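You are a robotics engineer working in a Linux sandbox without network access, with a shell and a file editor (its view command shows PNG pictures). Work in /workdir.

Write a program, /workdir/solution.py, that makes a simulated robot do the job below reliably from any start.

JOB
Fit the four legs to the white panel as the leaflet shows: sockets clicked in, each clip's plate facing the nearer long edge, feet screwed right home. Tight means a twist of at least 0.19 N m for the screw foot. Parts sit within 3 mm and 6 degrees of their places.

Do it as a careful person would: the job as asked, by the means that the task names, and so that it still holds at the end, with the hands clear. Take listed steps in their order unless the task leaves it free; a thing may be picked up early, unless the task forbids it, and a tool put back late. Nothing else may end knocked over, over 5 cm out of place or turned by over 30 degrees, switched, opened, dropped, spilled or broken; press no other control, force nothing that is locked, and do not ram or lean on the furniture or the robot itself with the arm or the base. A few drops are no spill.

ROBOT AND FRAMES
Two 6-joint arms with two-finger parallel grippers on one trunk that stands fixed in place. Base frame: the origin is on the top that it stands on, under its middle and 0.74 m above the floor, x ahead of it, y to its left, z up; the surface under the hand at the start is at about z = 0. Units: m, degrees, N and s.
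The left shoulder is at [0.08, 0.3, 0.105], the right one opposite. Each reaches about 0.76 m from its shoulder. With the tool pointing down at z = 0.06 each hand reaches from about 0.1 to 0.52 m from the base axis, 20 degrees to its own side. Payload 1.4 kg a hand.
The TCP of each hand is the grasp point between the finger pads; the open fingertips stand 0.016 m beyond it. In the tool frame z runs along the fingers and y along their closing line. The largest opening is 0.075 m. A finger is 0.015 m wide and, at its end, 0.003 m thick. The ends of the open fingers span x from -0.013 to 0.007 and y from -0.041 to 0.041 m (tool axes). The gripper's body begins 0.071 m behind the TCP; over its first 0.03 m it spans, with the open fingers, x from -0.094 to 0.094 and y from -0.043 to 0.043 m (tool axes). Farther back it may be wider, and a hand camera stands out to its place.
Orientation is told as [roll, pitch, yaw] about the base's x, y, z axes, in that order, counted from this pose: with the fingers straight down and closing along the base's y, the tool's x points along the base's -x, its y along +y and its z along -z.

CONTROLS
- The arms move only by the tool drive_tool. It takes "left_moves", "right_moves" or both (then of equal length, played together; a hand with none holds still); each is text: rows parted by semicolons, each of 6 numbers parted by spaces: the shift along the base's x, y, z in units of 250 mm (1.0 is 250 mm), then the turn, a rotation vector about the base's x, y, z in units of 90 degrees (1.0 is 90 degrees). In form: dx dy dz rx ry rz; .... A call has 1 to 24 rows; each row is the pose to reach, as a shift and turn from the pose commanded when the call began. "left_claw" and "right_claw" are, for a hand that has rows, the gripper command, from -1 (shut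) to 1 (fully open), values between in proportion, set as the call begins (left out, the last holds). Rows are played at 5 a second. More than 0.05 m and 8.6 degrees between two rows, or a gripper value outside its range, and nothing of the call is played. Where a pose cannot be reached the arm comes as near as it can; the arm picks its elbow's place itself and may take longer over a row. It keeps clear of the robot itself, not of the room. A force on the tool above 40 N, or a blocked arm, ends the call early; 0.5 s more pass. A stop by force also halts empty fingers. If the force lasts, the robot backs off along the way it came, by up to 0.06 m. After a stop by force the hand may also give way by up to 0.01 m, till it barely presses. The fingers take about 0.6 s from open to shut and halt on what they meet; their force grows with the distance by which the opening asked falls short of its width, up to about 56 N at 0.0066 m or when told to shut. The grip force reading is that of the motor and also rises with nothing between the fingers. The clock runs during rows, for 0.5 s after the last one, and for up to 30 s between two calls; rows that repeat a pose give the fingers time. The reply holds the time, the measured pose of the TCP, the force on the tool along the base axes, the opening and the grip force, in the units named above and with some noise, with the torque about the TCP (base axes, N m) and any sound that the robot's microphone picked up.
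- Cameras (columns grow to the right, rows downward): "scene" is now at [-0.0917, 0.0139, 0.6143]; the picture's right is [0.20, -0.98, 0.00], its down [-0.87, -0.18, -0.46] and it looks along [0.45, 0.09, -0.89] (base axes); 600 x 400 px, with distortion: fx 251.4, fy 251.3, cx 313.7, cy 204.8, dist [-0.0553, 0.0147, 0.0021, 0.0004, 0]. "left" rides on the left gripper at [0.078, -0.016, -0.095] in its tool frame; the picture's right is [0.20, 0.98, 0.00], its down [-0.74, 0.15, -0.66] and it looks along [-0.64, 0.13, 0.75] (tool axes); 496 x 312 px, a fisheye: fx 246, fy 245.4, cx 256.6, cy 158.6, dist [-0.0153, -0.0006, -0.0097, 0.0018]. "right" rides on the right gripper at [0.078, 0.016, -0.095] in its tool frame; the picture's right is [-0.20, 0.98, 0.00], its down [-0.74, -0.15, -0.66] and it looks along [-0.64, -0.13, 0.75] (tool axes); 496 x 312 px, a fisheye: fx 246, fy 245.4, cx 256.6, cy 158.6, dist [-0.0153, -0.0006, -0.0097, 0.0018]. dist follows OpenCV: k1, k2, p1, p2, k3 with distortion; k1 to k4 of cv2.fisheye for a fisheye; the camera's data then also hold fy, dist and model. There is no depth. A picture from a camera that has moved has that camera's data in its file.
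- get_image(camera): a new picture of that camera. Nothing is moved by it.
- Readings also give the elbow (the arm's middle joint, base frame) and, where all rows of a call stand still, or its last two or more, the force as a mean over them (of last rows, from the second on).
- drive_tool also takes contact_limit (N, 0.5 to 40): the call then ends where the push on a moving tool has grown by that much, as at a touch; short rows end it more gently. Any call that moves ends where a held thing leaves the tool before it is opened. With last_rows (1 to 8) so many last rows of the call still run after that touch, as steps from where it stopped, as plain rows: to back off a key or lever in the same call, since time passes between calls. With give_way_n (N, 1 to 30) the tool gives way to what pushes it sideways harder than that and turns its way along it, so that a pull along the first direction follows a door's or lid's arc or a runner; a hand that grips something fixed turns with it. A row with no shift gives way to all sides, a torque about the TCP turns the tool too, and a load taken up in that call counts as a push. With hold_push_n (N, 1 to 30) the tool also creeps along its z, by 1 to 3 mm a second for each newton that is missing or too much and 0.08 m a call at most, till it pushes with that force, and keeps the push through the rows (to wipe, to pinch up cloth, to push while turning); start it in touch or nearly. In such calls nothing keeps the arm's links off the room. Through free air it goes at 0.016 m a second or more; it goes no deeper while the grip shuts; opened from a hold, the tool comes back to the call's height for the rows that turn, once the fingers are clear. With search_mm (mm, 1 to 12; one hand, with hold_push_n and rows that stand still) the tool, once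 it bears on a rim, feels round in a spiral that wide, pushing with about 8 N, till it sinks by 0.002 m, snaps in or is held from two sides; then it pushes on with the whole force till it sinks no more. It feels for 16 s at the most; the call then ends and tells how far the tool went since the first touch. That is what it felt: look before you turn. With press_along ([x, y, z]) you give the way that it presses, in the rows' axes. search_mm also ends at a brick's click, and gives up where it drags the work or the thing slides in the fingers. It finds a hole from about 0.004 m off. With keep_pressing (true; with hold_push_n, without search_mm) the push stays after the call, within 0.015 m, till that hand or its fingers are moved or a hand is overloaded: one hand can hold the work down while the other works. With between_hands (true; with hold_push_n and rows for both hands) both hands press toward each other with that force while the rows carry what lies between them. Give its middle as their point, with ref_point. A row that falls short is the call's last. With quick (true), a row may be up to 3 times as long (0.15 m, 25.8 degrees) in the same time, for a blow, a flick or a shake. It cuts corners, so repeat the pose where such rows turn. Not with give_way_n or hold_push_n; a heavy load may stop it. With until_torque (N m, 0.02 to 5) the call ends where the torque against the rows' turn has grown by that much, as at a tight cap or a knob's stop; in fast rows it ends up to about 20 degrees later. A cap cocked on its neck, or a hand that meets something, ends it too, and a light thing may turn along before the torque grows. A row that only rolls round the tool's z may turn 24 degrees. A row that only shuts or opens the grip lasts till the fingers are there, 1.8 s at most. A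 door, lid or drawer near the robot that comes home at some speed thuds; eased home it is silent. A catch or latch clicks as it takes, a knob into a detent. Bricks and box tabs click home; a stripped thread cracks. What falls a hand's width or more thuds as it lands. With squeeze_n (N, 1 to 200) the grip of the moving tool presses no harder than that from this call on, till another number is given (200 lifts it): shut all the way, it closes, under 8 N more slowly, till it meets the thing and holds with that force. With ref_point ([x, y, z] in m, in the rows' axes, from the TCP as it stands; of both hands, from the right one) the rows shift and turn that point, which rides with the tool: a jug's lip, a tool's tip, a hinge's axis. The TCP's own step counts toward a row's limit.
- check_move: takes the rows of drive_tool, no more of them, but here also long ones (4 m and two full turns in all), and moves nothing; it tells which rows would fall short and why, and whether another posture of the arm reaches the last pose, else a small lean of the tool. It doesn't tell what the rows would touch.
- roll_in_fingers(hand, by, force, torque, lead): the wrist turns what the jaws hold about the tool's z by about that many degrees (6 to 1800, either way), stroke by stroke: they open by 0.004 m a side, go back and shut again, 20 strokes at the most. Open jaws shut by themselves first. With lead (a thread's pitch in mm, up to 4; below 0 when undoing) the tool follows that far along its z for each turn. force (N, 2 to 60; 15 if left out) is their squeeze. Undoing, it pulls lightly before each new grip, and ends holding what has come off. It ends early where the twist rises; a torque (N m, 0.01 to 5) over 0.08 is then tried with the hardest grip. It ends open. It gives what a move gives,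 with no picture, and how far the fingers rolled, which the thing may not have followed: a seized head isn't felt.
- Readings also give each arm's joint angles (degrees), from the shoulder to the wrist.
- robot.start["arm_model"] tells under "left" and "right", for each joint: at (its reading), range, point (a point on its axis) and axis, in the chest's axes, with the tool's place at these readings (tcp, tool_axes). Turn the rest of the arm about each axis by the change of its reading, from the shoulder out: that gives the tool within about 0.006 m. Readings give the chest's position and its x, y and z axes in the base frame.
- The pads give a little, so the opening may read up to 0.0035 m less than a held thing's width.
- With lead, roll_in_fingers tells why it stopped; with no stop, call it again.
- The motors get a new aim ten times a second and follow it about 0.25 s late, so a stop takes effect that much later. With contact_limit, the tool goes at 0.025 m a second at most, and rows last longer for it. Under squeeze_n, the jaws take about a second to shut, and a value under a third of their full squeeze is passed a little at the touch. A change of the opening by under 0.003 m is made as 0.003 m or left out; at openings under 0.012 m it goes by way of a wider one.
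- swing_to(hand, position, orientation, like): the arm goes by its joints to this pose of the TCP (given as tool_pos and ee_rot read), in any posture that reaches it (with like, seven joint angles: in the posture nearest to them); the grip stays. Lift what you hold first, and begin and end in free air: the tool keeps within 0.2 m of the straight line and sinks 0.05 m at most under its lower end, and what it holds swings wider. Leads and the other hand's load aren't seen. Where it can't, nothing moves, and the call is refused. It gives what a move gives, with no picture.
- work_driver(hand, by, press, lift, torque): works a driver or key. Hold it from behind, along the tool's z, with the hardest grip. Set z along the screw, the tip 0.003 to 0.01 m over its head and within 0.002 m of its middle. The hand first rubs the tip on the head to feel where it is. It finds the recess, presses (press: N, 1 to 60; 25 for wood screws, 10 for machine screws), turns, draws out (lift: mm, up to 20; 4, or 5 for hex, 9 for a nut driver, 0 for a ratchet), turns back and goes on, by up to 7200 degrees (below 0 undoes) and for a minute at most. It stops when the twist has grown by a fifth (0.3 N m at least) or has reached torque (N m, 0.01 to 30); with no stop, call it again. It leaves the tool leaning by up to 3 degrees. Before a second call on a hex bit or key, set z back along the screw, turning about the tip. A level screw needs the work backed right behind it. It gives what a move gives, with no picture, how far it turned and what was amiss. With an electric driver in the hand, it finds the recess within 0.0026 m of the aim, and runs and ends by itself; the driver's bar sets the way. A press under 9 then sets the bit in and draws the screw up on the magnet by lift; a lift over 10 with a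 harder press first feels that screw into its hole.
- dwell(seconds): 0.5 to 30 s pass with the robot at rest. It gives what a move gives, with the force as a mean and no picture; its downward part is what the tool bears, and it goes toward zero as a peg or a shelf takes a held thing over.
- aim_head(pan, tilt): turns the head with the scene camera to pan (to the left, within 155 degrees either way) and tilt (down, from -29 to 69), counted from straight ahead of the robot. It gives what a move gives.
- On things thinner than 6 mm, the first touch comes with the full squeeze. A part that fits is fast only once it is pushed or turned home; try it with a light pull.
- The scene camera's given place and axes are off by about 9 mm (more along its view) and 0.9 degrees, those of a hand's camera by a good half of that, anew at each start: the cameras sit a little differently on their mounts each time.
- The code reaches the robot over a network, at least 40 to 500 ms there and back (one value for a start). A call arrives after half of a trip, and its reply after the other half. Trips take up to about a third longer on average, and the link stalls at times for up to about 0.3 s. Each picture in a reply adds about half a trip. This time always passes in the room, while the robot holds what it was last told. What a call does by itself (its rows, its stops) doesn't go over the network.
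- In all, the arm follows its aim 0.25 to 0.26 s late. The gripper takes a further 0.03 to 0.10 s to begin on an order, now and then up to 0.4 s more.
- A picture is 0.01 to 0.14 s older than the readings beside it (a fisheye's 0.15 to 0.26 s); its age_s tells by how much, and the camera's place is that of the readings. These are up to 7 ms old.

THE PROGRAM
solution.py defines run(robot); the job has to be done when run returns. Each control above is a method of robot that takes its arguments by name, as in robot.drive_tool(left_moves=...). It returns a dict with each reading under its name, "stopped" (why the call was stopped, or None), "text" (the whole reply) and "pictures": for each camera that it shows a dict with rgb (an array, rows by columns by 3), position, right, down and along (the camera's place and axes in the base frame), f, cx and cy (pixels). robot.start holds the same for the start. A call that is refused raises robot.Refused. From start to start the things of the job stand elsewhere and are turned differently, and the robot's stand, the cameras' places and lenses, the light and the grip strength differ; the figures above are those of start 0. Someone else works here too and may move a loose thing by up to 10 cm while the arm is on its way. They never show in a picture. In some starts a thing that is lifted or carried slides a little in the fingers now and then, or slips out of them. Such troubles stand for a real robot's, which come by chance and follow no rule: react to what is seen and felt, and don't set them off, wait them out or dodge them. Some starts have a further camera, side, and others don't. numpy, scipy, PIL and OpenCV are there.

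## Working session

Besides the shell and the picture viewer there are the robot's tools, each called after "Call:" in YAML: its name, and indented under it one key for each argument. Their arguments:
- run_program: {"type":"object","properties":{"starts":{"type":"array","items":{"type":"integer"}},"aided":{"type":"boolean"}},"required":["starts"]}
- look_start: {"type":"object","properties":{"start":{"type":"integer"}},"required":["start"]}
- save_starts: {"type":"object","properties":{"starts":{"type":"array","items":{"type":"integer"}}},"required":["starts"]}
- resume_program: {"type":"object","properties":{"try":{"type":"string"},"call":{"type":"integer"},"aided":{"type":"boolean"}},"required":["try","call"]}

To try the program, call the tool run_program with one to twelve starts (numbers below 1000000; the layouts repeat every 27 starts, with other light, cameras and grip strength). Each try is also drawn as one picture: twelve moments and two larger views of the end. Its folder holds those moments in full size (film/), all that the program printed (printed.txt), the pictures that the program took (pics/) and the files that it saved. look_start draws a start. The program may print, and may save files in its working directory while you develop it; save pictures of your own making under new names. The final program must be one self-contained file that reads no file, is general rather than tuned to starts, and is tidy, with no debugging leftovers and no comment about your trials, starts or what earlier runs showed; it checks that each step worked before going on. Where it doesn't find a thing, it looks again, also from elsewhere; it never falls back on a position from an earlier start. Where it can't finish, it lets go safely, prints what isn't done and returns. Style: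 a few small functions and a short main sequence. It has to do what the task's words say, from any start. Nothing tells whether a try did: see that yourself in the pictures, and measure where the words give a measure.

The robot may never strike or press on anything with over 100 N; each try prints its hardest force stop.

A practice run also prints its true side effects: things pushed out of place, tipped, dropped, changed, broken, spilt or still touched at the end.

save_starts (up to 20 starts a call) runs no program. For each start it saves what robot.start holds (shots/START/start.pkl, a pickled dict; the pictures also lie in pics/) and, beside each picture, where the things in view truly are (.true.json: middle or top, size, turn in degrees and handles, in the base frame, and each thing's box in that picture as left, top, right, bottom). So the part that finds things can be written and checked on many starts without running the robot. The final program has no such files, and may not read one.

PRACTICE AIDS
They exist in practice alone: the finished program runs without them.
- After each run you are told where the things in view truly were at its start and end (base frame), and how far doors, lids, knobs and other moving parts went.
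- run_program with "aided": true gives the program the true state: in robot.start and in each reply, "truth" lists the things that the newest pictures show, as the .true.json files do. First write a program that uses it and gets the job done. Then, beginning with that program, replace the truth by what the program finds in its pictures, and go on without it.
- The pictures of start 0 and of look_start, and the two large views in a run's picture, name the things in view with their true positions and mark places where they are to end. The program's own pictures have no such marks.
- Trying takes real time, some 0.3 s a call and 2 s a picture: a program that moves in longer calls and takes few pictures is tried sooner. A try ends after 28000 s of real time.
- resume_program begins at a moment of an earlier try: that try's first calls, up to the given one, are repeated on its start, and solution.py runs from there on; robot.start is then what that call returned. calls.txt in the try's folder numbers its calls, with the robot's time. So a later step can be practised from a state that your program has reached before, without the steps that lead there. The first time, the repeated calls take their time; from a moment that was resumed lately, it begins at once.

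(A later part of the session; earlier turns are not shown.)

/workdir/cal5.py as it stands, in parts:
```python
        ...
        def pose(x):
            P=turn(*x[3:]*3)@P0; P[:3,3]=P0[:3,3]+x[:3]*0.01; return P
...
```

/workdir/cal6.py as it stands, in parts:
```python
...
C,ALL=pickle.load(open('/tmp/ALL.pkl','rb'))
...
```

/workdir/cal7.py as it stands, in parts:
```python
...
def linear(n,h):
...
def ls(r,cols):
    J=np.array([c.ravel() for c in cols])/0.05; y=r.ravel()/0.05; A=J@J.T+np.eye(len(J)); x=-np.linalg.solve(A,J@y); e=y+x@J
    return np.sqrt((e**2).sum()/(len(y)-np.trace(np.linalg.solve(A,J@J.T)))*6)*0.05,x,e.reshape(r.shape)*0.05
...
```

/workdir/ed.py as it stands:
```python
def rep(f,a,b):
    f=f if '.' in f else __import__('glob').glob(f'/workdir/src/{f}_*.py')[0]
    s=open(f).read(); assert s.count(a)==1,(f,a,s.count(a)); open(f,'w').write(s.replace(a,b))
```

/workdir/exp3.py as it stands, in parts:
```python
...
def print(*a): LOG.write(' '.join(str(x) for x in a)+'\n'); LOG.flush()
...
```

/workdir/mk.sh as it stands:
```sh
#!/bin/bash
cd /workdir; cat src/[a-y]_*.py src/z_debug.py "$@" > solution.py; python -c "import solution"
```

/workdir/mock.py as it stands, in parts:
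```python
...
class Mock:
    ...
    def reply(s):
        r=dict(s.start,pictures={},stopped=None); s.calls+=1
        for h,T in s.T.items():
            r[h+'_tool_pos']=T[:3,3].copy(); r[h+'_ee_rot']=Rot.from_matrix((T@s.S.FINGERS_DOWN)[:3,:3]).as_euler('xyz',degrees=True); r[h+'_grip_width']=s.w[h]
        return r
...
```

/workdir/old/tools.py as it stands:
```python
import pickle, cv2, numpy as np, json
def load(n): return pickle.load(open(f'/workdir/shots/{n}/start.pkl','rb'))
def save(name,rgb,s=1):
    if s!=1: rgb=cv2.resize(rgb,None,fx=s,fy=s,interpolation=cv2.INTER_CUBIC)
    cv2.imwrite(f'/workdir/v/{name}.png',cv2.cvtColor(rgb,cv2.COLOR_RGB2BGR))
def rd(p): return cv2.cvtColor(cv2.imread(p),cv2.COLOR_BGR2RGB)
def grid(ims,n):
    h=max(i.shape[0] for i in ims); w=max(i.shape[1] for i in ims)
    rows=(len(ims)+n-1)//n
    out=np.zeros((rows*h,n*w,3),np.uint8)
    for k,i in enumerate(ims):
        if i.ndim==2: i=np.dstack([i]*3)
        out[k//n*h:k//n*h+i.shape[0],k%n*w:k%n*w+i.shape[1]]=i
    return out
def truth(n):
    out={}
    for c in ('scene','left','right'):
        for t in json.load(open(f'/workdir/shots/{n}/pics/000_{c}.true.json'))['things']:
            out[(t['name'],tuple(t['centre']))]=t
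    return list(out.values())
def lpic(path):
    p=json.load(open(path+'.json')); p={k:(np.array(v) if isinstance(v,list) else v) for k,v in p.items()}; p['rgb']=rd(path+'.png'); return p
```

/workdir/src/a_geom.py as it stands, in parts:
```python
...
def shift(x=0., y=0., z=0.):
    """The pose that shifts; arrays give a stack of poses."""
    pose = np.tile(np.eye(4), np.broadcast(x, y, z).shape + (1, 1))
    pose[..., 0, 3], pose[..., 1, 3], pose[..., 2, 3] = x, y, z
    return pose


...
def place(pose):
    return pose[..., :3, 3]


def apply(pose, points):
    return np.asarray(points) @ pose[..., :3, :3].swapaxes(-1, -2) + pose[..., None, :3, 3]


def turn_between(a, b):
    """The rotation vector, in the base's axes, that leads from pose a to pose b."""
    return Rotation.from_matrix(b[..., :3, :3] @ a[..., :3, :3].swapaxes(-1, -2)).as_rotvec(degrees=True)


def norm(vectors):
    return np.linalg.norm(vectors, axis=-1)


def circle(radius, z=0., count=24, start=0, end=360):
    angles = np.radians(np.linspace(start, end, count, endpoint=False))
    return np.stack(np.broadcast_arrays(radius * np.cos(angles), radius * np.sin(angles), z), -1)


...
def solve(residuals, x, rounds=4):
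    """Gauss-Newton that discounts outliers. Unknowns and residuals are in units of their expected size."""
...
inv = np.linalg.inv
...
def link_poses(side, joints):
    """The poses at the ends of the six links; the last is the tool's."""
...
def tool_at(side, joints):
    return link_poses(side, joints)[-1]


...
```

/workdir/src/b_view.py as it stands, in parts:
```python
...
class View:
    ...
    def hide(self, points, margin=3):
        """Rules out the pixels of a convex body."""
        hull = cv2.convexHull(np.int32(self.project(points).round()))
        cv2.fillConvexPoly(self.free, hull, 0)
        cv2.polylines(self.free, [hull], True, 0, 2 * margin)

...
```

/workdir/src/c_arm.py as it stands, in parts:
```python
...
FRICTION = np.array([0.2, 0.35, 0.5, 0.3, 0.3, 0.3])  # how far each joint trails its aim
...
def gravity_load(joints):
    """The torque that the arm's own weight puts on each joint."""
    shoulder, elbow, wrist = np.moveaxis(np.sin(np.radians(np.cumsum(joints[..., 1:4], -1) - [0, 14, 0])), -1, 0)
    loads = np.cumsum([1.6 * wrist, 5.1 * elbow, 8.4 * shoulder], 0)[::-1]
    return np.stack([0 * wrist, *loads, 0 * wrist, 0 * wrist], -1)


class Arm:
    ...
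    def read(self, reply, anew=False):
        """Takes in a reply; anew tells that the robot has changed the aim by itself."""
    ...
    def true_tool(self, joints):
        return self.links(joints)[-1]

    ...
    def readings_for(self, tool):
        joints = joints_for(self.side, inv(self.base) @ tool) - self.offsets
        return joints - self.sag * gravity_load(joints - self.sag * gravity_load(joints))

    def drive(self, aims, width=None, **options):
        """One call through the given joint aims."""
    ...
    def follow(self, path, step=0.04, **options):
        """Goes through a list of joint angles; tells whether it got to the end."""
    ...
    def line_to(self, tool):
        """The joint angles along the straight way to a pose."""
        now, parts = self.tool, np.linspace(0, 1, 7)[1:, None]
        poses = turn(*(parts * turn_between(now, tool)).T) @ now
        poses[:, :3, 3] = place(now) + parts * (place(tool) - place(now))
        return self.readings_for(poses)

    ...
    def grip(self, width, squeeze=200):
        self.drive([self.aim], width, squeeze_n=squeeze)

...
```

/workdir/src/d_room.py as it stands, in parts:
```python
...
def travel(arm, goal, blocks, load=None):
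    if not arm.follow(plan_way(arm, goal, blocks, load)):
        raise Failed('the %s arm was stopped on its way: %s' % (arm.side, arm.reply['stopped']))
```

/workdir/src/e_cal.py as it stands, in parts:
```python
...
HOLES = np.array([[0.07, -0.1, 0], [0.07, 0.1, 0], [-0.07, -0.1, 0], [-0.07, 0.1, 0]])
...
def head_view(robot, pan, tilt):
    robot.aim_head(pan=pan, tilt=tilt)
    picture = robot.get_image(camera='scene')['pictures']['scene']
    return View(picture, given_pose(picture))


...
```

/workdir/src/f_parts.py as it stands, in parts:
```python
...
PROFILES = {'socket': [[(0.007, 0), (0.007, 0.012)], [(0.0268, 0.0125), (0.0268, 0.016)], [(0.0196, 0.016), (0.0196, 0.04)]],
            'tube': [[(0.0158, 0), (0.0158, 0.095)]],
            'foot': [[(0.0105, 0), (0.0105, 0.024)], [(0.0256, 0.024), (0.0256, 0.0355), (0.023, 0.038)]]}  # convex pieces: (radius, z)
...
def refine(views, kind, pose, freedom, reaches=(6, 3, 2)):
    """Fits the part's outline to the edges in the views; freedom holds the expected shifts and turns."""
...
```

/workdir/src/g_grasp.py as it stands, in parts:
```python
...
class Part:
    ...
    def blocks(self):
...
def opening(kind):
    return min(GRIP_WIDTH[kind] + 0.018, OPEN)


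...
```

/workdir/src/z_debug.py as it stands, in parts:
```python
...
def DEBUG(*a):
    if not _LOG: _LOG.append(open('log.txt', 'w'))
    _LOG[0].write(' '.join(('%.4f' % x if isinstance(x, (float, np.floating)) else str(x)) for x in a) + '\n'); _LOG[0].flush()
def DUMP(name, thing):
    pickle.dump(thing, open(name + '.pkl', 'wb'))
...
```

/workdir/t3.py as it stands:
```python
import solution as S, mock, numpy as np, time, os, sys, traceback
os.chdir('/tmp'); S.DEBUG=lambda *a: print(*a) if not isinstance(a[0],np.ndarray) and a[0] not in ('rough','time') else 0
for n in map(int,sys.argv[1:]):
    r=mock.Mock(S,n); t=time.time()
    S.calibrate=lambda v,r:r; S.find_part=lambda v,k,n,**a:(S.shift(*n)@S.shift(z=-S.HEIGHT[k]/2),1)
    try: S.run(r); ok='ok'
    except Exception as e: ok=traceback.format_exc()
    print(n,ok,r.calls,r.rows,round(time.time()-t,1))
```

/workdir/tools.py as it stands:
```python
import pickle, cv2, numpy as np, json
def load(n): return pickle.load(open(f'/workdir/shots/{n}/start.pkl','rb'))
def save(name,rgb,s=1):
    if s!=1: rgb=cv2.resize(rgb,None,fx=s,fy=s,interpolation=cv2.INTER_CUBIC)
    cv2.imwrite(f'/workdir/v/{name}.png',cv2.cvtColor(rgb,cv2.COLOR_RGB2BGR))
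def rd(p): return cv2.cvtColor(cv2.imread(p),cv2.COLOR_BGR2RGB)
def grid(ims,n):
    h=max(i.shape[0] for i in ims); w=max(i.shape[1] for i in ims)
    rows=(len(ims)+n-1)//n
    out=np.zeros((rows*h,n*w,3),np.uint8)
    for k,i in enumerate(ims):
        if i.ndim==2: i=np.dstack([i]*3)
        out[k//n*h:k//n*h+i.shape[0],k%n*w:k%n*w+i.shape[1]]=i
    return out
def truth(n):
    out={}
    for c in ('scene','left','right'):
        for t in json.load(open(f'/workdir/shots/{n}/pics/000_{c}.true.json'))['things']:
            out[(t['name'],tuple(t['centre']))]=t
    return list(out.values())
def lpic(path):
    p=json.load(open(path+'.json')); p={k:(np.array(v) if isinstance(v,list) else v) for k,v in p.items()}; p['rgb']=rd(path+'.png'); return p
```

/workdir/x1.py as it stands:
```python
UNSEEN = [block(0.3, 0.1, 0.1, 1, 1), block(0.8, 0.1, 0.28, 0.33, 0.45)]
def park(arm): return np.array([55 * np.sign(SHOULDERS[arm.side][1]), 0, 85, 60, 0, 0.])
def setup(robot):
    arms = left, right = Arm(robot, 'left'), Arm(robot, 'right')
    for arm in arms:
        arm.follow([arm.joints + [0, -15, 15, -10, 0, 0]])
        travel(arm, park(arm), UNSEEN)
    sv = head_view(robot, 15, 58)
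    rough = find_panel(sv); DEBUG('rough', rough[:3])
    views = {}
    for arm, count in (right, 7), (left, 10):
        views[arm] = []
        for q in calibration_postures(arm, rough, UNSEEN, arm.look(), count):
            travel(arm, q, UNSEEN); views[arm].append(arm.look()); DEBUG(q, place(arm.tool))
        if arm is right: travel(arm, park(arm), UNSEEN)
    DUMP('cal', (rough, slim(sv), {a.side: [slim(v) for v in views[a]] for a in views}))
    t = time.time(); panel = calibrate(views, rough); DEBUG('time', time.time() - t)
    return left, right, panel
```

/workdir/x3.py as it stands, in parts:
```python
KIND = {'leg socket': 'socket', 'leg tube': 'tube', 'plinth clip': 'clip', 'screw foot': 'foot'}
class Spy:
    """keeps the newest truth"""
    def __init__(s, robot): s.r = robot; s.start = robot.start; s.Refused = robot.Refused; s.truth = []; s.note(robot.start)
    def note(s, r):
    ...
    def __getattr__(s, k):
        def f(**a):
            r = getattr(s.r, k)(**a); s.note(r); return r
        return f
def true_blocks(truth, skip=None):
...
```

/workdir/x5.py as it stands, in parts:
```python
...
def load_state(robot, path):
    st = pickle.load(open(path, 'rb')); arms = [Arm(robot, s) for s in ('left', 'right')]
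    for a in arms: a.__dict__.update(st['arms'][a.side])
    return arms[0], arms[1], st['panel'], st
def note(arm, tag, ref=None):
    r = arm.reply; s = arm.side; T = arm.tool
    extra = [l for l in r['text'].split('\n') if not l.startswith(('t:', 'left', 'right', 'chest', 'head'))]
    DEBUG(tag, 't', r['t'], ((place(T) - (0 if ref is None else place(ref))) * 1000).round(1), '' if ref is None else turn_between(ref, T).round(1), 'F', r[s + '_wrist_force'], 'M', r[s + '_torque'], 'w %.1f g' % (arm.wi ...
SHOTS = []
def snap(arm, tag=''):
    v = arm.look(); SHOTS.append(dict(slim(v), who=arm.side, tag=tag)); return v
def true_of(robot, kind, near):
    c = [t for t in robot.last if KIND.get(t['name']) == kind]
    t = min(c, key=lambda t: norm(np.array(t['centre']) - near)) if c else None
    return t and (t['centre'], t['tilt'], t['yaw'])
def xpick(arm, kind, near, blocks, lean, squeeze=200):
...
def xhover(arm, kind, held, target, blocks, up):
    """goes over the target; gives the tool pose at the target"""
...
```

```bash
cd /workdir && cat > cal9.py <<'E'
from cal7 import *
import cal6
def torques(h,Q,com):
    L=link_poses(h,Q); c=apply(L[-1],[com])[:,0]; out=[]
    for k,ax in ((3,1),(4,0),(5,2)):
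        P=L[k-1]; out.append((np.cross(c-place(P),[0,0,-1])*P[:,:3,ax]).sum(1))
    return np.array(out).T
for n in ALL: ALL[n]=[a for a in ALL[n] if gravity_load(a[0]['joints'])[1]>0.3]
for n,h in (8,'left'),(26,'left'),(0,'left'),(8,'right'),(0,'right'):
    Q,Sg,r,Jq,Jx=linear(n,h); G=gravity_load(Q); T=torques(h,Q,[-0.035,0,-0.11]); N=len(Q)
    cols=list(Jx)+list(Jq*3)+[Jq[0]*Sg[:,0,None]*.2]; print(n,h,'%.3f'%ls(r,cols)[0])
    cand={}
    for j in range(1,6): cand['b%d'%j]=[Jq[j]*Sg[:,j,None]*.2]
    for j in (1,2,3): cand['g%d'%j]=[Jq[j]*G[:,j,None]*.2]
    for j in (3,4,5):
        cand['T%d'%j]=[Jq[j]*T[:,j-3,None]*5]
        for w in (0.003,0.01,0.03): cand['tanh%d_%g'%(j,w)]=[Jq[j]*np.tanh(T[:,j-3,None]/w)*.3]
    for j in range(6):
        for m in (1,2): a=np.radians(Q[:,j,None])*m; cand['h%d_%d'%(j,m)]=[Jq[j]*np.sin(a)*.5,Jq[j]*np.cos(a)*.5]
    for step in range(5):
        c=sorted((ls(r,cols+v)[0],k,ls(r,cols+v)[1][-1]) for k,v in cand.items()); print('   ',[('%.3f'%s,k,'%.2f'%x) for s,k,x in c[:4]]); cols+=cand.pop(c[0][1])
    if h=='left' and n:
      j=4; s,x,e=ls(r,list(Jx)+list(Jq*3)+[Jq[0]*Sg[:,0,None]*.2]+[Jq[j]*np.eye(N)[k][:,None]*1 for k in range(N)])
      print(' '.join('%.3f:%.2f(%+d)'%(T[k,1],x[-N:][k],Sg[k,j]) for k in np.argsort(T[:,1])))
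E
time python cal9.py
```

```text
8 left 0.230
    [('0.208', 'tanh4_0.003', '0.19'), ('0.209', 'b4', '-0.22'), ('0.210', 'h2_2', '-0.16'), ('0.211', 'h2_1', '0.19')]
    [('0.193', 'tanh3_0.01', '0.44'), ('0.194', 'b4', '-0.18'), ('0.198', 'h2_2', '-0.07'), ('0.198', 'tanh3_0.003', '0.35')]
    [('0.176', 'b4', '-0.18'), ('0.180', 'g1', '0.13'), ('0.181', 'h1_2', '0.18'), ('0.181', 'h1_1', '0.49')]
    [('0.162', 'g1', '0.13'), ('0.164', 'h1_2', '0.13'), ('0.164', 'h1_1', '0.29'), ('0.165', 'h2_2', '-0.01')]
    [('0.155', 'T3', '0.29'), ('0.156', 'g3', '0.54'), ('0.156', 'h3_1', '0.46'), ('0.156', 'h3_2', '0.07')]
-0.028:-0.09(+1) -0.019:-0.08(+1) -0.016:-0.02(+1) -0.016:-0.04(-1) -0.014:-0.12(+1) -0.012:-0.08(+1) -0.012:-0.05(+1) -0.010:-0.04(-1) -0.009:0.02(-1) -0.009:-0.05(+1) -0.007:-0.00(-1) -0.006:-0.09(+1) -0.003:-0.08(+1) -0.002:-0.02(-1) -0.002:-0.09(+1) -0.001:-0.07(+1) 0.000:0.06(-1) 0.000:-0.07(+1) 0.003:0.00(+1) 0.003:0.05(-1) 0.004:0.04(-1) 0.006:0.05(-1) 0.006:0.09(-1) 0.007:0.07(-1) 0.007:0.08(-1) 0.009:0.15(-1) 0.010:0.11(-1) 0.011:0.05(-1) 0.011:0.03(-1) 0.012:0.08(-1) 0.013:0.09(-1) 0.024:0.01(-1) 0.024:0.01(-1) 0.031:0.01(-1)
26 left 0.279
    [('0.254', 'b4', '-0.24'), ('0.264', 'h2_2', '-0.11'), ('0.264', 'h2_1', '0.27'), ('0.265', 'tanh4_0.003', '0.17')]
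    [('0.244', 'h2_2', '-0.04'), ('0.244', 'h2_1', '0.30'), ('0.245', 'tanh4_0.003', '0.14'), ('0.247', 'g1', '0.11')]
    [('0.231', 'g2', '0.59'), ('0.232', 'g3', '0.74'), ('0.232', 'h3_1', '0.71'), ('0.232', 'h3_2', '0.06')]
    [('0.216', 'tanh4_0.01', '0.29'), ('0.216', 'tanh4_0.003', '0.18'), ('0.221', 'tanh4_0.03', '0.60'), ('0.223', 'T4', '0.94')]
    [('0.203', 'h3_1', '1.16'), ('0.204', 'h3_2', '0.20'), ('0.206', 'T3', '0.62'), ('0.206', 'g3', '1.19')]
-0.028:0.01(+1) -0.018:-0.02(+1) -0.016:0.08(-1) -0.016:0.03(+1) -0.014:-0.02(+1) -0.012:-0.06(+1) -0.011:0.06(+1) -0.010:-0.18(-1) -0.010:-0.06(-1) -0.008:-0.07(+1) -0.008:0.01(-1) -0.006:-0.06(+1) -0.003:0.06(-1) -0.002:-0.09(+1) -0.002:-0.05(+1) -0.001:0.03(+1) -0.001:0.00(+1) -0.000:0.13(-1) 0.000:-0.05(+1) 0.002:-0.05(+1) 0.003:-0.02(-1) 0.004:0.03(-1) 0.006:0.13(-1) 0.006:0.14(-1) 0.006:-0.07(+1) 0.007:0.03(-1) 0.007:-0.01(-1) 0.009:-0.00(-1) 0.010:0.05(-1) 0.011:0.03(-1) 0.012:-0.02(-1) 0.012:-0.00(-1) 0.012:0.09(-1) 0.024:-0.09(-1) 0.024:-0.07(-1) 0.031:0.05(-1)
0 left 0.391
    [('0.330', 'h2_2', '-0.14'), ('0.332', 'h2_1', '0.89'), ('0.332', 'g1', '0.40'), ('0.341', 'h1_2', '0.47')]
    [('0.287', 'tanh3_0.01', '0.95'), ('0.302', 'tanh3_0.03', '0.78'), ('0.302', 'h3_1', '1.80'), ('0.303', 'h3_2', '-0.22')]
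    [('0.259', 'tanh3_0.003', '-2.16'), ('0.275', 'h4_1', '-1.06'), ('0.276', 'h4_2', '-0.25'), ('0.277', 'tanh4_0.03', '0.64')]
    [('0.239', 'tanh4_0.03', '0.78'), ('0.240', 'T4', '1.41'), ('0.240', 'h4_1', '-0.80'), ('0.240', 'h4_2', '-0.16')]
    [('0.220', 'g2', '1.26'), ('0.222', 'h1_2', '0.98'), ('0.224', 'h1_1', '2.71'), ('0.227', 'b4', '-0.24')]
8 right 0.237
    [('0.192', 'h3_2', '-0.16'), ('0.192', 'h3_1', '1.90'), ('0.198', 'h1_1', '1.42'), ('0.199', 'h1_2', '0.39')]
    [('0.155', 'tanh4_0.01', '0.49'), ('0.155', 'tanh4_0.003', '0.28'), ('0.172', 'tanh4_0.03', '0.84'), ('0.173', 'h4_2', '0.13')]
    [('0.125', 'h2_1', '0.43'), ('0.125', 'h2_2', '-0.02'), ('0.130', 'h1_1', '-0.02'), ('0.131', 'h1_2', '-0.02')]
    [('0.114', 'b4', '-0.12'), ('0.118', 'h0_2', '-0.02'), ('0.118', 'h0_1', '0.98'), ('0.118', 'tanh4_0.03', '-0.92')]
    [('0.107', 'h0_2', '-0.04'), ('0.108', 'h0_1', '0.92'), ('0.111', 'h4_1', '-0.60'), ('0.111', 'h4_2', '-0.17')]
0 right 0.260
    [('0.220', 'b4', '-0.28'), ('0.243', 'h1_2', '0.69'), ('0.243', 'h1_1', '2.29'), ('0.247', 'h2_1', '-0.15')]
    [('0.199', 'h1_2', '0.60'), ('0.199', 'h1_1', '2.01'), ('0.200', 'h2_1', '-0.00'), ('0.200', 'h2_2', '-0.41')]
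    [('0.185', 'h0_2', '-0.26'), ('0.185', 'h0_1', '0.94'), ('0.188', 'h4_2', '-0.35'), ('0.188', 'h4_1', '-1.23')]
    [('0.165', 'tanh4_0.003', '0.27'), ('0.176', 'tanh4_0.01', '0.26'), ('0.177', 'h3_2', '-0.19'), ('0.178', 'h3_1', '0.93')]
    [('0.143', 'tanh3_0.03', '1.20'), ('0.146', 'h3_2', '-0.10'), ('0.147', 'h3_1', '1.19'), ('0.150', 'T3', '0.47')]
real	0m1.936s
user	0m1.862s
sys	0m0.266s
```

```bash
cd /workdir && cat > /tmp/a.py <<'E'
import sys; sys.path.insert(0,'/workdir')
from off import *
q=np.array([9.9,18.5,97.9,55.,-6.3,-40.4])
def jac(q):
    T=tool_at('left',q); Ts=tool_at('left',q+0.01*np.eye(6)); return np.c_[(place(Ts)-place(T))/np.radians(0.01),turn_between(T,Ts)/0.01].T
J=jac(q); dq=np.linalg.solve(J,[0,0,-0.0226-0.005*0,0,0,0]); print(np.degrees(dq))
for kp in ([80,80,80,10,10,10],[80,80,80,40,10,10]):
    e=np.degrees(np.linalg.solve(J,[-0.003,-0.0014,-0.0226,np.radians(-0.3),np.radians(1.7),0])); print(e)
    tau=np.radians(e)*kp; print(tau,-np.linalg.solve(J.T,tau))
print(J.T@[0,0,-11.8,0,0,0])
E
python /tmp/a.py; python - <<'E'
import sys; sys.path.insert(0,'/workdir')
import tools; s=tools.load(0); print(s.keys()); print(s['text'][:1500])
E
```

```text
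[-0.      1.0793  3.8144 -4.8937  0.     -0.    ]
[-0.1355  1.9679  2.601  -2.8278 -0.017  -0.1353]
[-0.1892  2.7477  3.6317 -0.4935 -0.003  -0.0236] [ 8.3405  1.6627 14.8535 -0.3572  2.5974  0.0316]
[-0.1355  1.9679  2.601  -2.8278 -0.017  -0.1353]
[-0.1892  2.7477  3.6317 -1.9742 -0.003  -0.0236] [10.2728  1.4845 20.4491 -0.5794  4.5445  0.192 ]
[-0.      3.9295  2.9408  0.0366 -0.118   0.0074]
dict_keys(['stopped', 'text', 't', 'left_tool_pos', 'left_ee_rot', 'left_wrist_force', 'left_torque', 'left_grip_width', 'left_gripper_force', 'left_joint angles', 'left_elbow', 'right_tool_pos', 'right_ee_rot', 'right_wrist_force', 'right_torque', 'right_grip_width', 'right_gripper_force', 'right_joint angles', 'right_elbow', 'chest position', 'chest axes', 'head pan, tilt', 'pictures', 'arm_model'])
t: 0.0
left_tool_pos: [0.3947, 0.2991, 0.1156]
left_ee_rot: [0.6, 1.4, 0.1]
left_wrist_force: [0.0, 0.4, 0.2]
left_torque: [-0.04, -0.02, 0.02]
left_grip_width: 0.0749
left_gripper_force: 0.0
left_joint angles: [0.4, 25.3, 0.0, 76.0, 80.2, 90.6, 0.6]
left_elbow: [0.193, 0.299, 0.3442]
right_tool_pos: [0.3972, -0.2959, 0.1209]
right_ee_rot: [0.5, 1.6, 0.0]
right_wrist_force: [1.8, -0.2, 0.1]
right_torque: [0.01, 0.01, -0.02]
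right_grip_width: 0.0749
right_gripper_force: 0.0
right_joint angles: [0.4, 26.1, 0.0, 73.6, 81.9, 89.5, 0.4]
right_elbow: [0.196, -0.2989, 0.3419]
chest position: [-0.0, -0.0, 0.1049]
chest axes: [[1.0, 0.0, 0.0], [0.0, 1.0, 0.0], [0.0, 0.0, 1.0]]
head pan, tilt: [11.5, 62.5]
```

```bash
cd /workdir && python - <<'E'
from ed import rep
rep('e','''    joints = np.random.default_rng(1).uniform([bearing - 50, -50, 30, 30, -40, -100], [bearing + 50, 50, 130, 84, 40, 100],
                                              (30000, 6))
''','''    joints = np.random.default_rng(1).uniform([bearing - 60, -35, 30, 30, -40, -105], [bearing + 60, 50, 130, 84, 40, 105],
                                              (40000, 6))
    joints = joints[gravity_load(joints)[:, 1] > 1]  # with less load, the shoulder falls through its play
''')
rep('e','[0.06, 0.1, 0.25] + own[6:9] * [0.07, 0.12, 0.25]','[0.03, 0.09, 0.15] + own[6:9] * [0.03, 0.06, 0.12]')
rep('c','''    def settle(self, tool, within=0.0007, tries=6):
        """Works the joints' friction off until the tool stands at the pose."""
        goal = self.readings_for(tool)
        for _ in range(tries):
            if norm(place(self.tool) - place(tool)) < within and norm(turn_between(self.tool, tool)) < 1:
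                break
            error = goal - (self.joints - self.play)
            way = np.sign(error) * (abs(error) > 0.06)
            self.drive([self.aim + way * (abs(error) + np.maximum(0, 0.6 * FRICTION - way * (self.aim - self.joints)))])
''','''    def step_to(self, tool):
        """A short move that allows for the joints' friction."""
        error = self.readings_for(tool) - (self.joints - self.play)
        way = np.sign(error) * (abs(error) > 0.06)
        return self.drive([self.aim + way * (abs(error) + np.maximum(0, 0.6 * FRICTION - way * (self.aim - self.joints)))])

    def settle(self, tool, within=0.0007, tries=6):
        for _ in range(tries):
            if norm(place(self.tool) - place(tool)) < within and norm(turn_between(self.tool, tool)) < 1:
                break
            self.step_to(tool)

    def torques(self, force, point):
        """The joints' torques that make a force at a point."""
        at = place(self.true_tool(self.joints + np.vstack([np.zeros(6), 0.01 * np.eye(6)])) @ inv(self.tool) @ shift(*point))
        return (at[1:] - at[0]) @ force / np.radians(0.01)
''')
E
cat > x7.py <<'E'
KP = np.array([80, 80, 80, 10, 10, 10.])
def note2(arm, tag, ref):
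    note(arm, tag, ref); DEBUG('      lead', (arm.aim - arm.joints).round(2), 'mean', arm.reply.get(arm.side + '_mean force'))
def checkpoint(robot, name, left, right, panel, **more):
    left.drive([left.aim]); DEBUG('CHECKPOINT', name, 'call', robot.calls)
    DUMP('state_' + name, dict(panel=panel, calls=robot.calls, arms={a.side: {k: v for k, v in a.__dict__.items() if k not in ('robot', 'reply')} for a in (left, right)}, **more))
def hide_part(v, kind, pose, margin=3):
    for piece in PROFILES.get(kind, [[(0.035, 0), (0.035, 0.018)]]): v.hide(apply(pose, np.vstack([circle(r, z) for r, z in piece])), margin)
def run(robot):
    robot = Spy(robot)
    left, right, panel = setup(robot); arm = left
    try:
        travel(left, park(left), UNSEEN); head_view(robot, 20, 55); truth = list(robot.truth)
        t = min((t for t in truth if t['name'] == 'leg socket' and t['tilt'] == 0), key=lambda t: norm(np.array(t['centre']) - [0.26, 0.5, 0]))
        B = true_blocks(truth, t)
        held, lean = xpick(arm, 'socket', np.array(t['centre']), B, 10)
        target = panel @ shift(*HOLES[1]) @ shift(z=-0.0125)
        tool = xhover(arm, 'socket', held, target, B, 0.045)
        v = snap(arm, 'hover')
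        P, sc = refine([v], 'socket', v.tool @ held, [0.002] * 3 + [2, 2, 0]); DEBUG('held', place(inv(v.tool) @ P) * 1000, turn_between(held, inv(v.tool) @ P), sc)
        hide_part(v, 'socket', v.tool @ held)
        P, sc = refine([v], 'panel', panel, [0.003] * 3 + [0.4] * 3); DEBUG('hole', (apply(P, HOLES) - apply(panel, HOLES))[1] * 1000, turn_between(panel, P), sc)
        tool = P @ inv(panel) @ tool
        checkpoint(robot, 'hover', left, right, panel, held=held, tool=tool, truth=truth)
        for h in 36, 28, 22, 18, 15, 13, 11, 9, 7, 5, 3, 1:
            arm.step_to(shift(z=h / 1000) @ tool); note2(arm, 'down %d' % h, tool)
            if arm.force[2] > 3: break
        checkpoint(robot, 'touch', left, right, panel, held=held, tool=tool, truth=truth)
        snap(arm, 'touch'); DEBUG(true_of(robot, 'socket', place(target)))
        for f in 4, 8, 12, 16, 20, 24, 28, 32, 10, 0:
            arm.drive([arm.joints + np.degrees(arm.torques([0, 0, -f], place(arm.tool @ held)) / KP)] * 3); note2(arm, 'push %d' % f, tool)
            if arm.reply['stopped']: break
        snap(arm, 'pressed'); DEBUG(true_of(robot, 'socket', place(target)))
        checkpoint(robot, 'pressed', left, right, panel, held=held, tool=tool, truth=truth)
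    finally: DUMP('shots', SHOTS)
E
python - <<'E'
from ed import rep
rep('/workdir/x3.py',"s.truth = []; s.note(robot.start)","s.truth = []; s.calls = 0; s.note(robot.start)")
rep('/workdir/x3.py',"r = getattr(s.r, k)(**a); s.note(r)","s.calls += 1; r = getattr(s.r, k)(**a); s.note(r)")
E
./mk.sh x1.py x3.py x5.py x7.py && python t3.py 12 | cut -c1-160 | tail -8
```

```text
      lead [ 0.  0. -0.  0.  0. -0.] mean None
push 10 t 0.0 [ -51.8   -7.7 -239.1] [-1.8  9.1 -1. ] F [-0.5, 0.8, 0.1] M [-0.01, 0.0, 0.01] w 0.0 g 0.1 
      lead [ 0.  0. -0.  0.  0. -0.] mean None
push 0 t 0.0 [ -51.8   -7.7 -239.1] [-1.8  9.1 -1. ] F [-0.5, 0.8, 0.1] M [-0.01, 0.0, 0.01] w 0.0 g 0.1 
      lead [ 0.  0. -0.  0.  0. -0.] mean None
([0.414, 0.542, 0.022], 35, 130.0)
CHECKPOINT pressed call 117
12 ok 89 305 0.9
```

Call:
run_program:
  starts: [12]
  aided: true

```text
start 12: the program ran to its end; ended at 155 s after 119 calls; force stops 0; side effects: legs socket0 is still touched; picture: runs/011_start12/film.png
truly, at the start (base frame, m): leg tube middle [0.449, 0.416, 0.048], turned -33.0 degrees; plinth clip middle [0.259, 0.005, 0.035], turned -90.0 degrees; plinth clip middle [0.286, -0.074, 0.039], turned -51.0 degrees; leg tube middle [0.201, 0.629, 0.048], turned 20.0 degrees; plinth clip middle [0.365, -0.084, 0.035], turned 99.0 degrees; leg tube middle [0.014, 0.474, 0.048], turned -21.0 degrees; plinth clip middle [0.259, -0.22, 0.035], turned -90.0 degrees; leg socket middle [0.265, 0.495, 0.034], turned -90.0 degrees; screw foot middle [0.142, 0.07, 0.019], turned 170.0 degrees; leg socket middle [0.414, 0.542, 0.022], turned 130.0 degrees; screw foot middle [0.437, 0.036, 0.019], turned 38.0 degrees; leg socket middle [0.265, 0.645, 0.034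], turned -90.0 degrees; screw foot middle [0.172, -0.235, 0.019], turned -4.0 degrees; leg socket middle [0.363, 0.727, 0.034], turned 23.0 degrees; screw foot middle [0.402, -0.272, 0.02], turned 138.0 degrees; leaflet middle [0.608, 0.209, 0.133], turned -84.0 degrees
truly, at the end (base frame, m): leg tube middle [0.449, 0.416, 0.048], turned -33.0 degrees; plinth clip middle [0.259, 0.005, 0.035], turned -90.0 degrees; leg tube middle [0.185, 0.393, 0.048], turned 39.0 degrees; plinth clip middle [0.286, -0.074, 0.039], turned -51.0 degrees; leg tube middle [0.201, 0.629, 0.048], turned 20.0 degrees; plinth clip middle [0.365, -0.084, 0.035], turned 99.0 degrees; leg tube middle [0.014, 0.474, 0.048], turned -21.0 degrees; plinth clip middle [0.259, -0.22, 0.035], turned -90.0 degrees; leg socket middle [0.405, 0.35, 0.026], turned -71.0 degrees; screw foot middle [0.142, 0.07, 0.019], turned 170.0 degrees; screw foot middle [0.437, 0.036, 0.019], turned 38.0 degrees; leg socket middle [0.265, 0.645, 0.034], turned -90.0 degrees; screw foot middle [0.172, -0.235, 0.019], turned -4.0 degrees; leg socket middle [0.363, 0.727, 0.034], turned 23.0 degrees; screw foot middle [0.402, -0.272, 0.02], turned 138.0 degrees; leaflet middle [0.608, 0.209, 0.133], turned -84.0 degrees
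```

```bash
cd /workdir && sed -n '/^cal/,$p' runs/011_start12/log.txt | cut -c1-200
```

```text
cal 0.2683 2395 [0.3405 0.2489 0.018 ] -0.5110 [[ 0.   1.1 -0.7  0.1  0.8  0.  -0.7 -0.1  0.2  0.9 -0.1 -0.7  0.2 -0.4  0.6  0.   0.3 -1.  -0.5 -1.5]
 [-0.2 -0.4 -0.1 -0.9  0.1  0.4  0.4 -0.5 -0.3 -0.3 -0.9  0.  -1.   0.  -0.3 -0.3 -0.3  0.   0.5  0.6]] [0.7853 0.0802 0.3487 0.2161 0.7467 1.0324 1.9098 0.5508]
time 3.2708
grasp socket 10 40 1.4860
found [0.2718 0.495  0.0158] [ 0.0161 -0.0005  0.9999] 0.7563
grasp socket 10 30 1.0406
found [0.2717 0.4948 0.0159] [ 0.0113 -0.0017  0.9999] 0.7600
at grasp t 112.8000 [-0.2 -0.3 -0.4] [-0.2  0.   0.2] F [0.1, 0.5, -1.2] M [0.03, 0.04, -0.02] w 57.1 g 0.0000 
shut t 115.9000 [ 0.  -0.2  0.1] [-0.2  0.1  0.3] F [-1.9, -1.5, -0.2] M [0.02, -0.01, 0.05] w 38.9 g 51.2000 
lifted t 117.3000 [-0.1 -0.2 44.9] [-0.8  0.7  0.4] F [-0.4, -1.3, -1.5] M [0.02, -0.03, -0.01] w 38.9 g 50.9000 
held [ 5.8198  0.2936 37.7941] [ 4.9106  0.9792 37.1886] [-0.1504 -1.4716  0.0307] 0.5512
place risk 0.5010 [  9.8572  20.698   97.7597  55.7599  -6.1164 -41.4501]
hover t 124.7000 [-0.6 -0.3 45. ] [0.  0.3 0.1] F [1.0, 0.6, 0.9] M [-0.03, 0.02, -0.02] w 38.9 g 51.5000 
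held [ 4.5968  0.423  38.238 ] [ 0.2545 -0.5851 -0.0422] 0.5954
hole [-0.5375  0.3544  0.5338] [ 0.1967  0.0094 -0.0462] 0.5502
CHECKPOINT hover call 94
down 36 t 128.2000 [ 1.  -0.  34.9] [ 0.1 -0.2 -0.1] F [0.8, 0.8, -0.2] M [-0.02, 0.01, 0.0] w 38.9 g 51.3000 
      lead [ 0.   -0.49  0.29 -0.08 -0.15  0.02] mean None
down 28 t 129.2000 [ 0.6 -0.  31.3] [ 0.1 -0.2 -0.1] F [0.2, -0.6, 1.2] M [-0.01, 0.07, -0.02] w 38.9 g 51.3000 
      lead [ 0.    0.38  0.79 -0.62  0.26 -0.12] mean None
down 22 t 130.3000 [-1.5 -0.9 20.4] [-0.1  0.  -0.1] F [-0.5, -0.6, 1.1] M [-0.01, -0.01, 0.01] w 38.9 g 51.4000 
      lead [-0.05  0.63  0.09 -0.2   0.07 -0.25] mean None
down 18 t 131.3000 [-0.5 -0.6 16. ] [-0.2  0.5 -0.1] F [-0.7, -0.4, 0.0] M [-0.04, 0.02, 0.01] w 38.9 g 50.9000 
      lead [-0.11  0.24  0.17 -0.34 -0.26 -0.34] mean None
down 15 t 132.4000 [ 0.7 -0.2 14.3] [-0.1 -0.1 -0. ] F [2.6, 0.2, -0.1] M [-0.02, 0.02, 0.02] w 38.9 g 51.4000 
      lead [-0.15 -0.29  0.26 -0.15 -0.36 -0.23] mean None
down 13 t 133.3000 [-0.4  0.2 11.4] [0.1 0.2 0.2] F [-0.7, -0.3, 0.3] M [-0.03, 0.01, -0.02] w 38.9 g 50.7000 
      lead [ 0.07 -0.46  0.16 -0.07 -0.15 -0.08] mean None
down 11 t 134.3000 [ 1.1 -0.1 11.3] [-0.1 -0.2 -0.2] F [1.7, -0.2, -0.2] M [0.02, 0.05, 0.05] w 38.9 g 50.4000 
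      lead [-0.1  -0.45  0.39 -0.03 -0.04 -0.07] mean None
down 9 t 135.3000 [ 0.6 -0.2  9.3] [-0.1 -0.2 -0.2] F [-0.2, -0.3, 1.4] M [0.03, 0.01, 0.02] w 38.9 g 51.3000 
      lead [-0.13  0.23  0.4  -0.04 -0.22 -0.26] mean None
down 7 t 136.3000 [ 0.6 -0.1  9. ] [-0.  -0.2  0.1] F [2.0, 0.7, 4.6] M [-0.01, -0.05, 0.02] w 38.9 g 51.5000 
      lead [-0.04  0.41  0.63 -0.37 -0.24 -0.13] mean None
CHECKPOINT touch call 104
([0.406, 0.351, 0.035], 2, -71.0)
push 4 t 140.1000 [0.6 0.1 8.9] [ 0.  -0.2  0.1] F [-0.1, 0.2, 3.6] M [0.0, -0.02, -0.01] w 38.9 g 50.9000 
      lead [-0.03  0.91  0.76 -0.07 -0.13 -0.02] mean [-0.4, -0.07, 3.51]
push 8 t 141.5000 [0.5 0.1 7.7] [ 0.  -0.2  0.1] F [0.5, 0.4, 7.3] M [-0.03, -0.01, 0.02] w 38.9 g 51.6000 
      lead [-0.06  1.9   1.14  0.27 -0.4  -0.05] mean [0.75, 0.27, 7.83]
push 12 t 142.9000 [0.3 0.3 5.3] [0.  0.1 0.1] F [1.9, 0.0, 10.8] M [0.01, 0.03, 0.04] w 38.9 g 50.8000 
      lead [-0.06  2.53  2.05  0.07 -0.56  0.08] mean [0.26, -0.11, 11.02]
push 16 t 144.3000 [0.  0.2 4. ] [-0.   0.3  0.1] F [1.2, 0.1, 16.2] M [0.0, 0.0, 0.0] w 38.9 g 50.6000 
      lead [-0.    3.66  2.73 -0.16 -0.85 -0.08] mean [-0.05, -0.2, 15.99]
push 20 t 145.7000 [-0.1  0.3  1. ] [-0.   0.5  0.1] F [0.4, -0.4, 16.5] M [0.04, -0.05, -0.02] w 38.9 g 51.1000 
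      lead [ 0.03  4.48  3.2   0.01 -0.91  0.05] mean [0.59, -0.64, 18.18]
push 24 t 147.0000 [-0.3  0.2 -0.4] [-0.1  0.8  0.2] F [-1.0, 0.0, 23.1] M [0.12, -0.24, 0.06] w 38.9 g 51.4000  heard: snap
      lead [-0.02  5.52  4.14 -0.56 -1.22 -0.03] mean [-0.75, -0.1, 23.08]
push 28 t 148.4000 [-2.3  0.1 -3.2] [-0.2  1.3  0.2] F [-0.4, 0.2, 26.5] M [0.17, -0.23, 0.04] w 38.9 g 50.9000 
      lead [-0.12  6.5   4.4  -0.79 -1.37 -0.12] mean [-0.16, -0.85, 26.16]
push 32 t 149.8000 [-4.  -0.3 -7.1] [-0.3  1.8  0.2] F [0.2, -0.6, 29.3] M [0.11, -0.05, 0.02] w 38.9 g 50.9000 
      lead [ 0.    7.23  4.99 -1.24 -1.68 -0.16] mean [0.12, -0.38, 29.69]
push 10 t 151.2000 [-1.   0.  -1.2] [-0.2  0.6  0.2] F [0.1, 0.3, 13.8] M [0.12, 0.15, 0.02] w 38.9 g 50.7000 
      lead [ 0.19  3.2   1.95 -0.49 -0.57  0.03] mean [1.3, -0.01, 14.46]
push 0 t 152.6000 [-0.3 -0.1 -0.4] [-0.2  0.4  0.2] F [2.6, 0.5, 1.1] M [0.03, 0.1, 0.0] w 38.9 g 50.9000 
      lead [-0.12  0.09  0.07  0.05 -0.08 -0.04] mean [2.42, 0.01, 1.31]
([0.405, 0.35, 0.026], 0, -71.0)
CHECKPOINT pressed call 119
```

```bash
cd /workdir && python - <<'E'
s=open('x7.py').read(); open('x7a.py','w').write(s[:s.index('def run(')]+'''
def resume(robot, path):
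    robot = Spy(robot); left, right, panel, st = load_state(robot, '/workdir/runs/' + path + '.pkl'); robot.calls = st['calls']
    return robot, left, right, panel, st
def release(arm, kind, up):
    arm.grip(opening(kind)); note(arm, 'opened'); T = arm.tool
    for h in 0.004, 0.012: arm.step_to(shift(z=h) @ T)
    arm.follow(arm.line_to(shift(z=up) @ T), step=0.02); note(arm, 'away', T)
def push(arm, f, point, rows=3, **o):
    arm.drive([arm.joints + np.degrees(arm.torques([0, 0, -f], point) / KP)] * rows, **o)
def nearest(truth, kind, p):
    return min((t for t in truth if KIND.get(t['name']) == kind), key=lambda t: norm(np.array(t['centre'][:2]) - p))
''')
E
cat > x8.py <<'E'
def run(robot):
    robot, left, right, panel, st = resume(robot, '011_start12/state_pressed'); arm = left; truth = st['truth']
    try:
        release(arm, 'socket', 0.05); snap(arm, 'socket in')
        socket = panel @ shift(*HOLES[1]) @ shift(z=-0.0125)
        t = nearest(truth, 'tube', [0.185, 0.393]); truth.remove(nearest(truth, 'socket', [0.265, 0.495]))
        B = true_blocks(truth, t) + Part('socket', socket).blocks(); truth.remove(t)
        held, lean = xpick(arm, 'tube', np.array(t['centre']), B, 20)
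        target = socket @ shift(z=0.016)
        tool = xhover(arm, 'tube', held, target, B, 0.05)
        v = snap(arm, 'hover')
        P, sc = refine([v], 'tube', v.tool @ held, [0.002] * 3 + [1, 1, 0]); DEBUG('held', place(inv(v.tool) @ P) * 1000, turn_between(held, inv(v.tool) @ P), sc)
        hide_part(v, 'tube', v.tool @ held)
        P, sc = refine([v], 'socket', socket, [0.002] * 3 + [0] * 3); DEBUG('socket', (place(P) - place(socket)) * 1000, sc)
        checkpoint(robot, 'hover', left, right, panel, held=held, tool=tool, truth=truth)
        for h in 42, 35, 30, 27, 24, 21, 18, 15, 12, 9, 6, 3, 0, -3:
            arm.step_to(shift(z=h / 1000) @ tool); note(arm, 'down %d' % h, tool)
            if arm.force[2] > 3: break
        snap(arm, 'touch'); DEBUG(true_of(robot, 'tube', place(target)))
        for f in 4, 8, 12, 16, 20, 24, 28, 32, 10, 0:
            push(arm, f, place(arm.tool @ held)); note(arm, 'push %d' % f, tool)
            if arm.reply['stopped']: break
        snap(arm, 'pressed'); DEBUG(true_of(robot, 'tube', place(target)))
        release(arm, 'tube', 0.07); snap(arm, 'tube in'); DEBUG(true_of(robot, 'tube', place(target)))
        checkpoint(robot, 'tube', left, right, panel, truth=truth)
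    finally: DUMP('shots', SHOTS)
E
./mk.sh x1.py x3.py x5.py x7a.py x8.py && python t3.py 12 | cut -c1-160 | tail -3; tail -2 runs/011_start12/calls.txt
```

```text
                                                            ^^^^^^^^^^^^^^^^^^^^^^^^^^^^^^^^^
AssertionError
 1 2 0.0
118 153.9 s get_image
119 155.0 s drive_tool
```

Call:
resume_program:
  try: "011_start12"
  call: 119
  aided: true

```text
start 12: the program crashed; ended at 219 s after 61 calls; force stops 0; side effects: legs leg1 is still touched; picture: runs/012_start12/film.png
truly, at the start (base frame, m): leg tube middle [0.449, 0.416, 0.048], turned -33.0 degrees; plinth clip middle [0.259, 0.005, 0.035], turned -90.0 degrees; plinth clip middle [0.286, -0.074, 0.039], turned -51.0 degrees; leg tube middle [0.201, 0.629, 0.048], turned 20.0 degrees; plinth clip middle [0.365, -0.084, 0.035], turned 99.0 degrees; leg tube middle [0.014, 0.474, 0.048], turned -21.0 degrees; plinth clip middle [0.259, -0.22, 0.035], turned -90.0 degrees; leg socket middle [0.265, 0.495, 0.034], turned -90.0 degrees; screw foot middle [0.142, 0.07, 0.019], turned 170.0 degrees; leg socket middle [0.414, 0.542, 0.022], turned 130.0 degrees; screw foot middle [0.437, 0.036, 0.019], turned 38.0 degrees; leg socket middle [0.265, 0.645, 0.034], turned -90.0 degrees; screw foot middle [0.172, -0.235, 0.019], turned -4.0 degrees; leg socket middle [0.363, 0.727, 0.034], turned 23.0 degrees; screw foot middle [0.402, -0.272, 0.02], turned 138.0 degrees; leaflet middle [0.608, 0.209, 0.133], turned -84.0 degrees
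truly, at the end (base frame, m): leg tube middle [0.449, 0.416, 0.048], turned -33.0 degrees; plinth clip middle [0.259, 0.005, 0.035], turned -90.0 degrees; leg tube middle [0.405, 0.35, 0.071], turned -12.0 degrees; plinth clip middle [0.286, -0.074, 0.039], turned -51.0 degrees; leg tube middle [0.201, 0.629, 0.048], turned 20.0 degrees; plinth clip middle [0.365, -0.084, 0.035], turned 99.0 degrees; leg tube middle [0.014, 0.474, 0.048], turned -21.0 degrees; plinth clip middle [0.259, -0.22, 0.035], turned -90.0 degrees; leg socket middle [0.405, 0.35, 0.026], turned -71.0 degrees; screw foot middle [0.142, 0.07, 0.019], turned 170.0 degrees; leg socket middle [0.414, 0.542, 0.022], turned 130.0 degrees; screw foot middle [0.437, 0.036, 0.019], turned 38.0 degrees; leg socket middle [0.265, 0.645, 0.034], turned -90.0 degrees; screw foot middle [0.172, -0.235, 0.019], turned -4.0 degrees; leg socket middle [0.363, 0.727, 0.034], turned 23.0 degrees; screw foot middle [0.402, -0.272, 0.02], turned 138.0 degrees
Traceback (most recent call last):
  File "solution.py", line 899, in run
    push(arm, f, place(arm.tool @ held)); note(arm, 'push %d' % f, tool)
    ~~~~^^^^^^^^^^^^^^^^^^^^^^^^^^^^^^^^
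  File "solution.py", line 876, in push
    arm.drive([arm.joints + np.degrees(arm.torques([0, 0, -f], point) / KP)] * rows, **o)
    ~~~~~~~~~^^^^^^^^^^^^^^^^^^^^^^^^^^^^^^^^^^^^^^^^^^^^^^^^^^^^^^^^^^^^^^^^^^^^^^^^^^^^
  File "solution.py", line 252, in drive
    return self.read(self.robot.drive_tool(**options))
                     ~~~~~~~~~~~~~~~~~~~~~^^^^^^^^^^^
  File "solution.py", line 797, in f
    s.calls += 1; r = getattr(s.r, k)(**a); s.note(r); return r
                      ~~~~~~~~~~~~~~~^^^^^
Refused: row 1 steps farther than a row can; nothing moved
```

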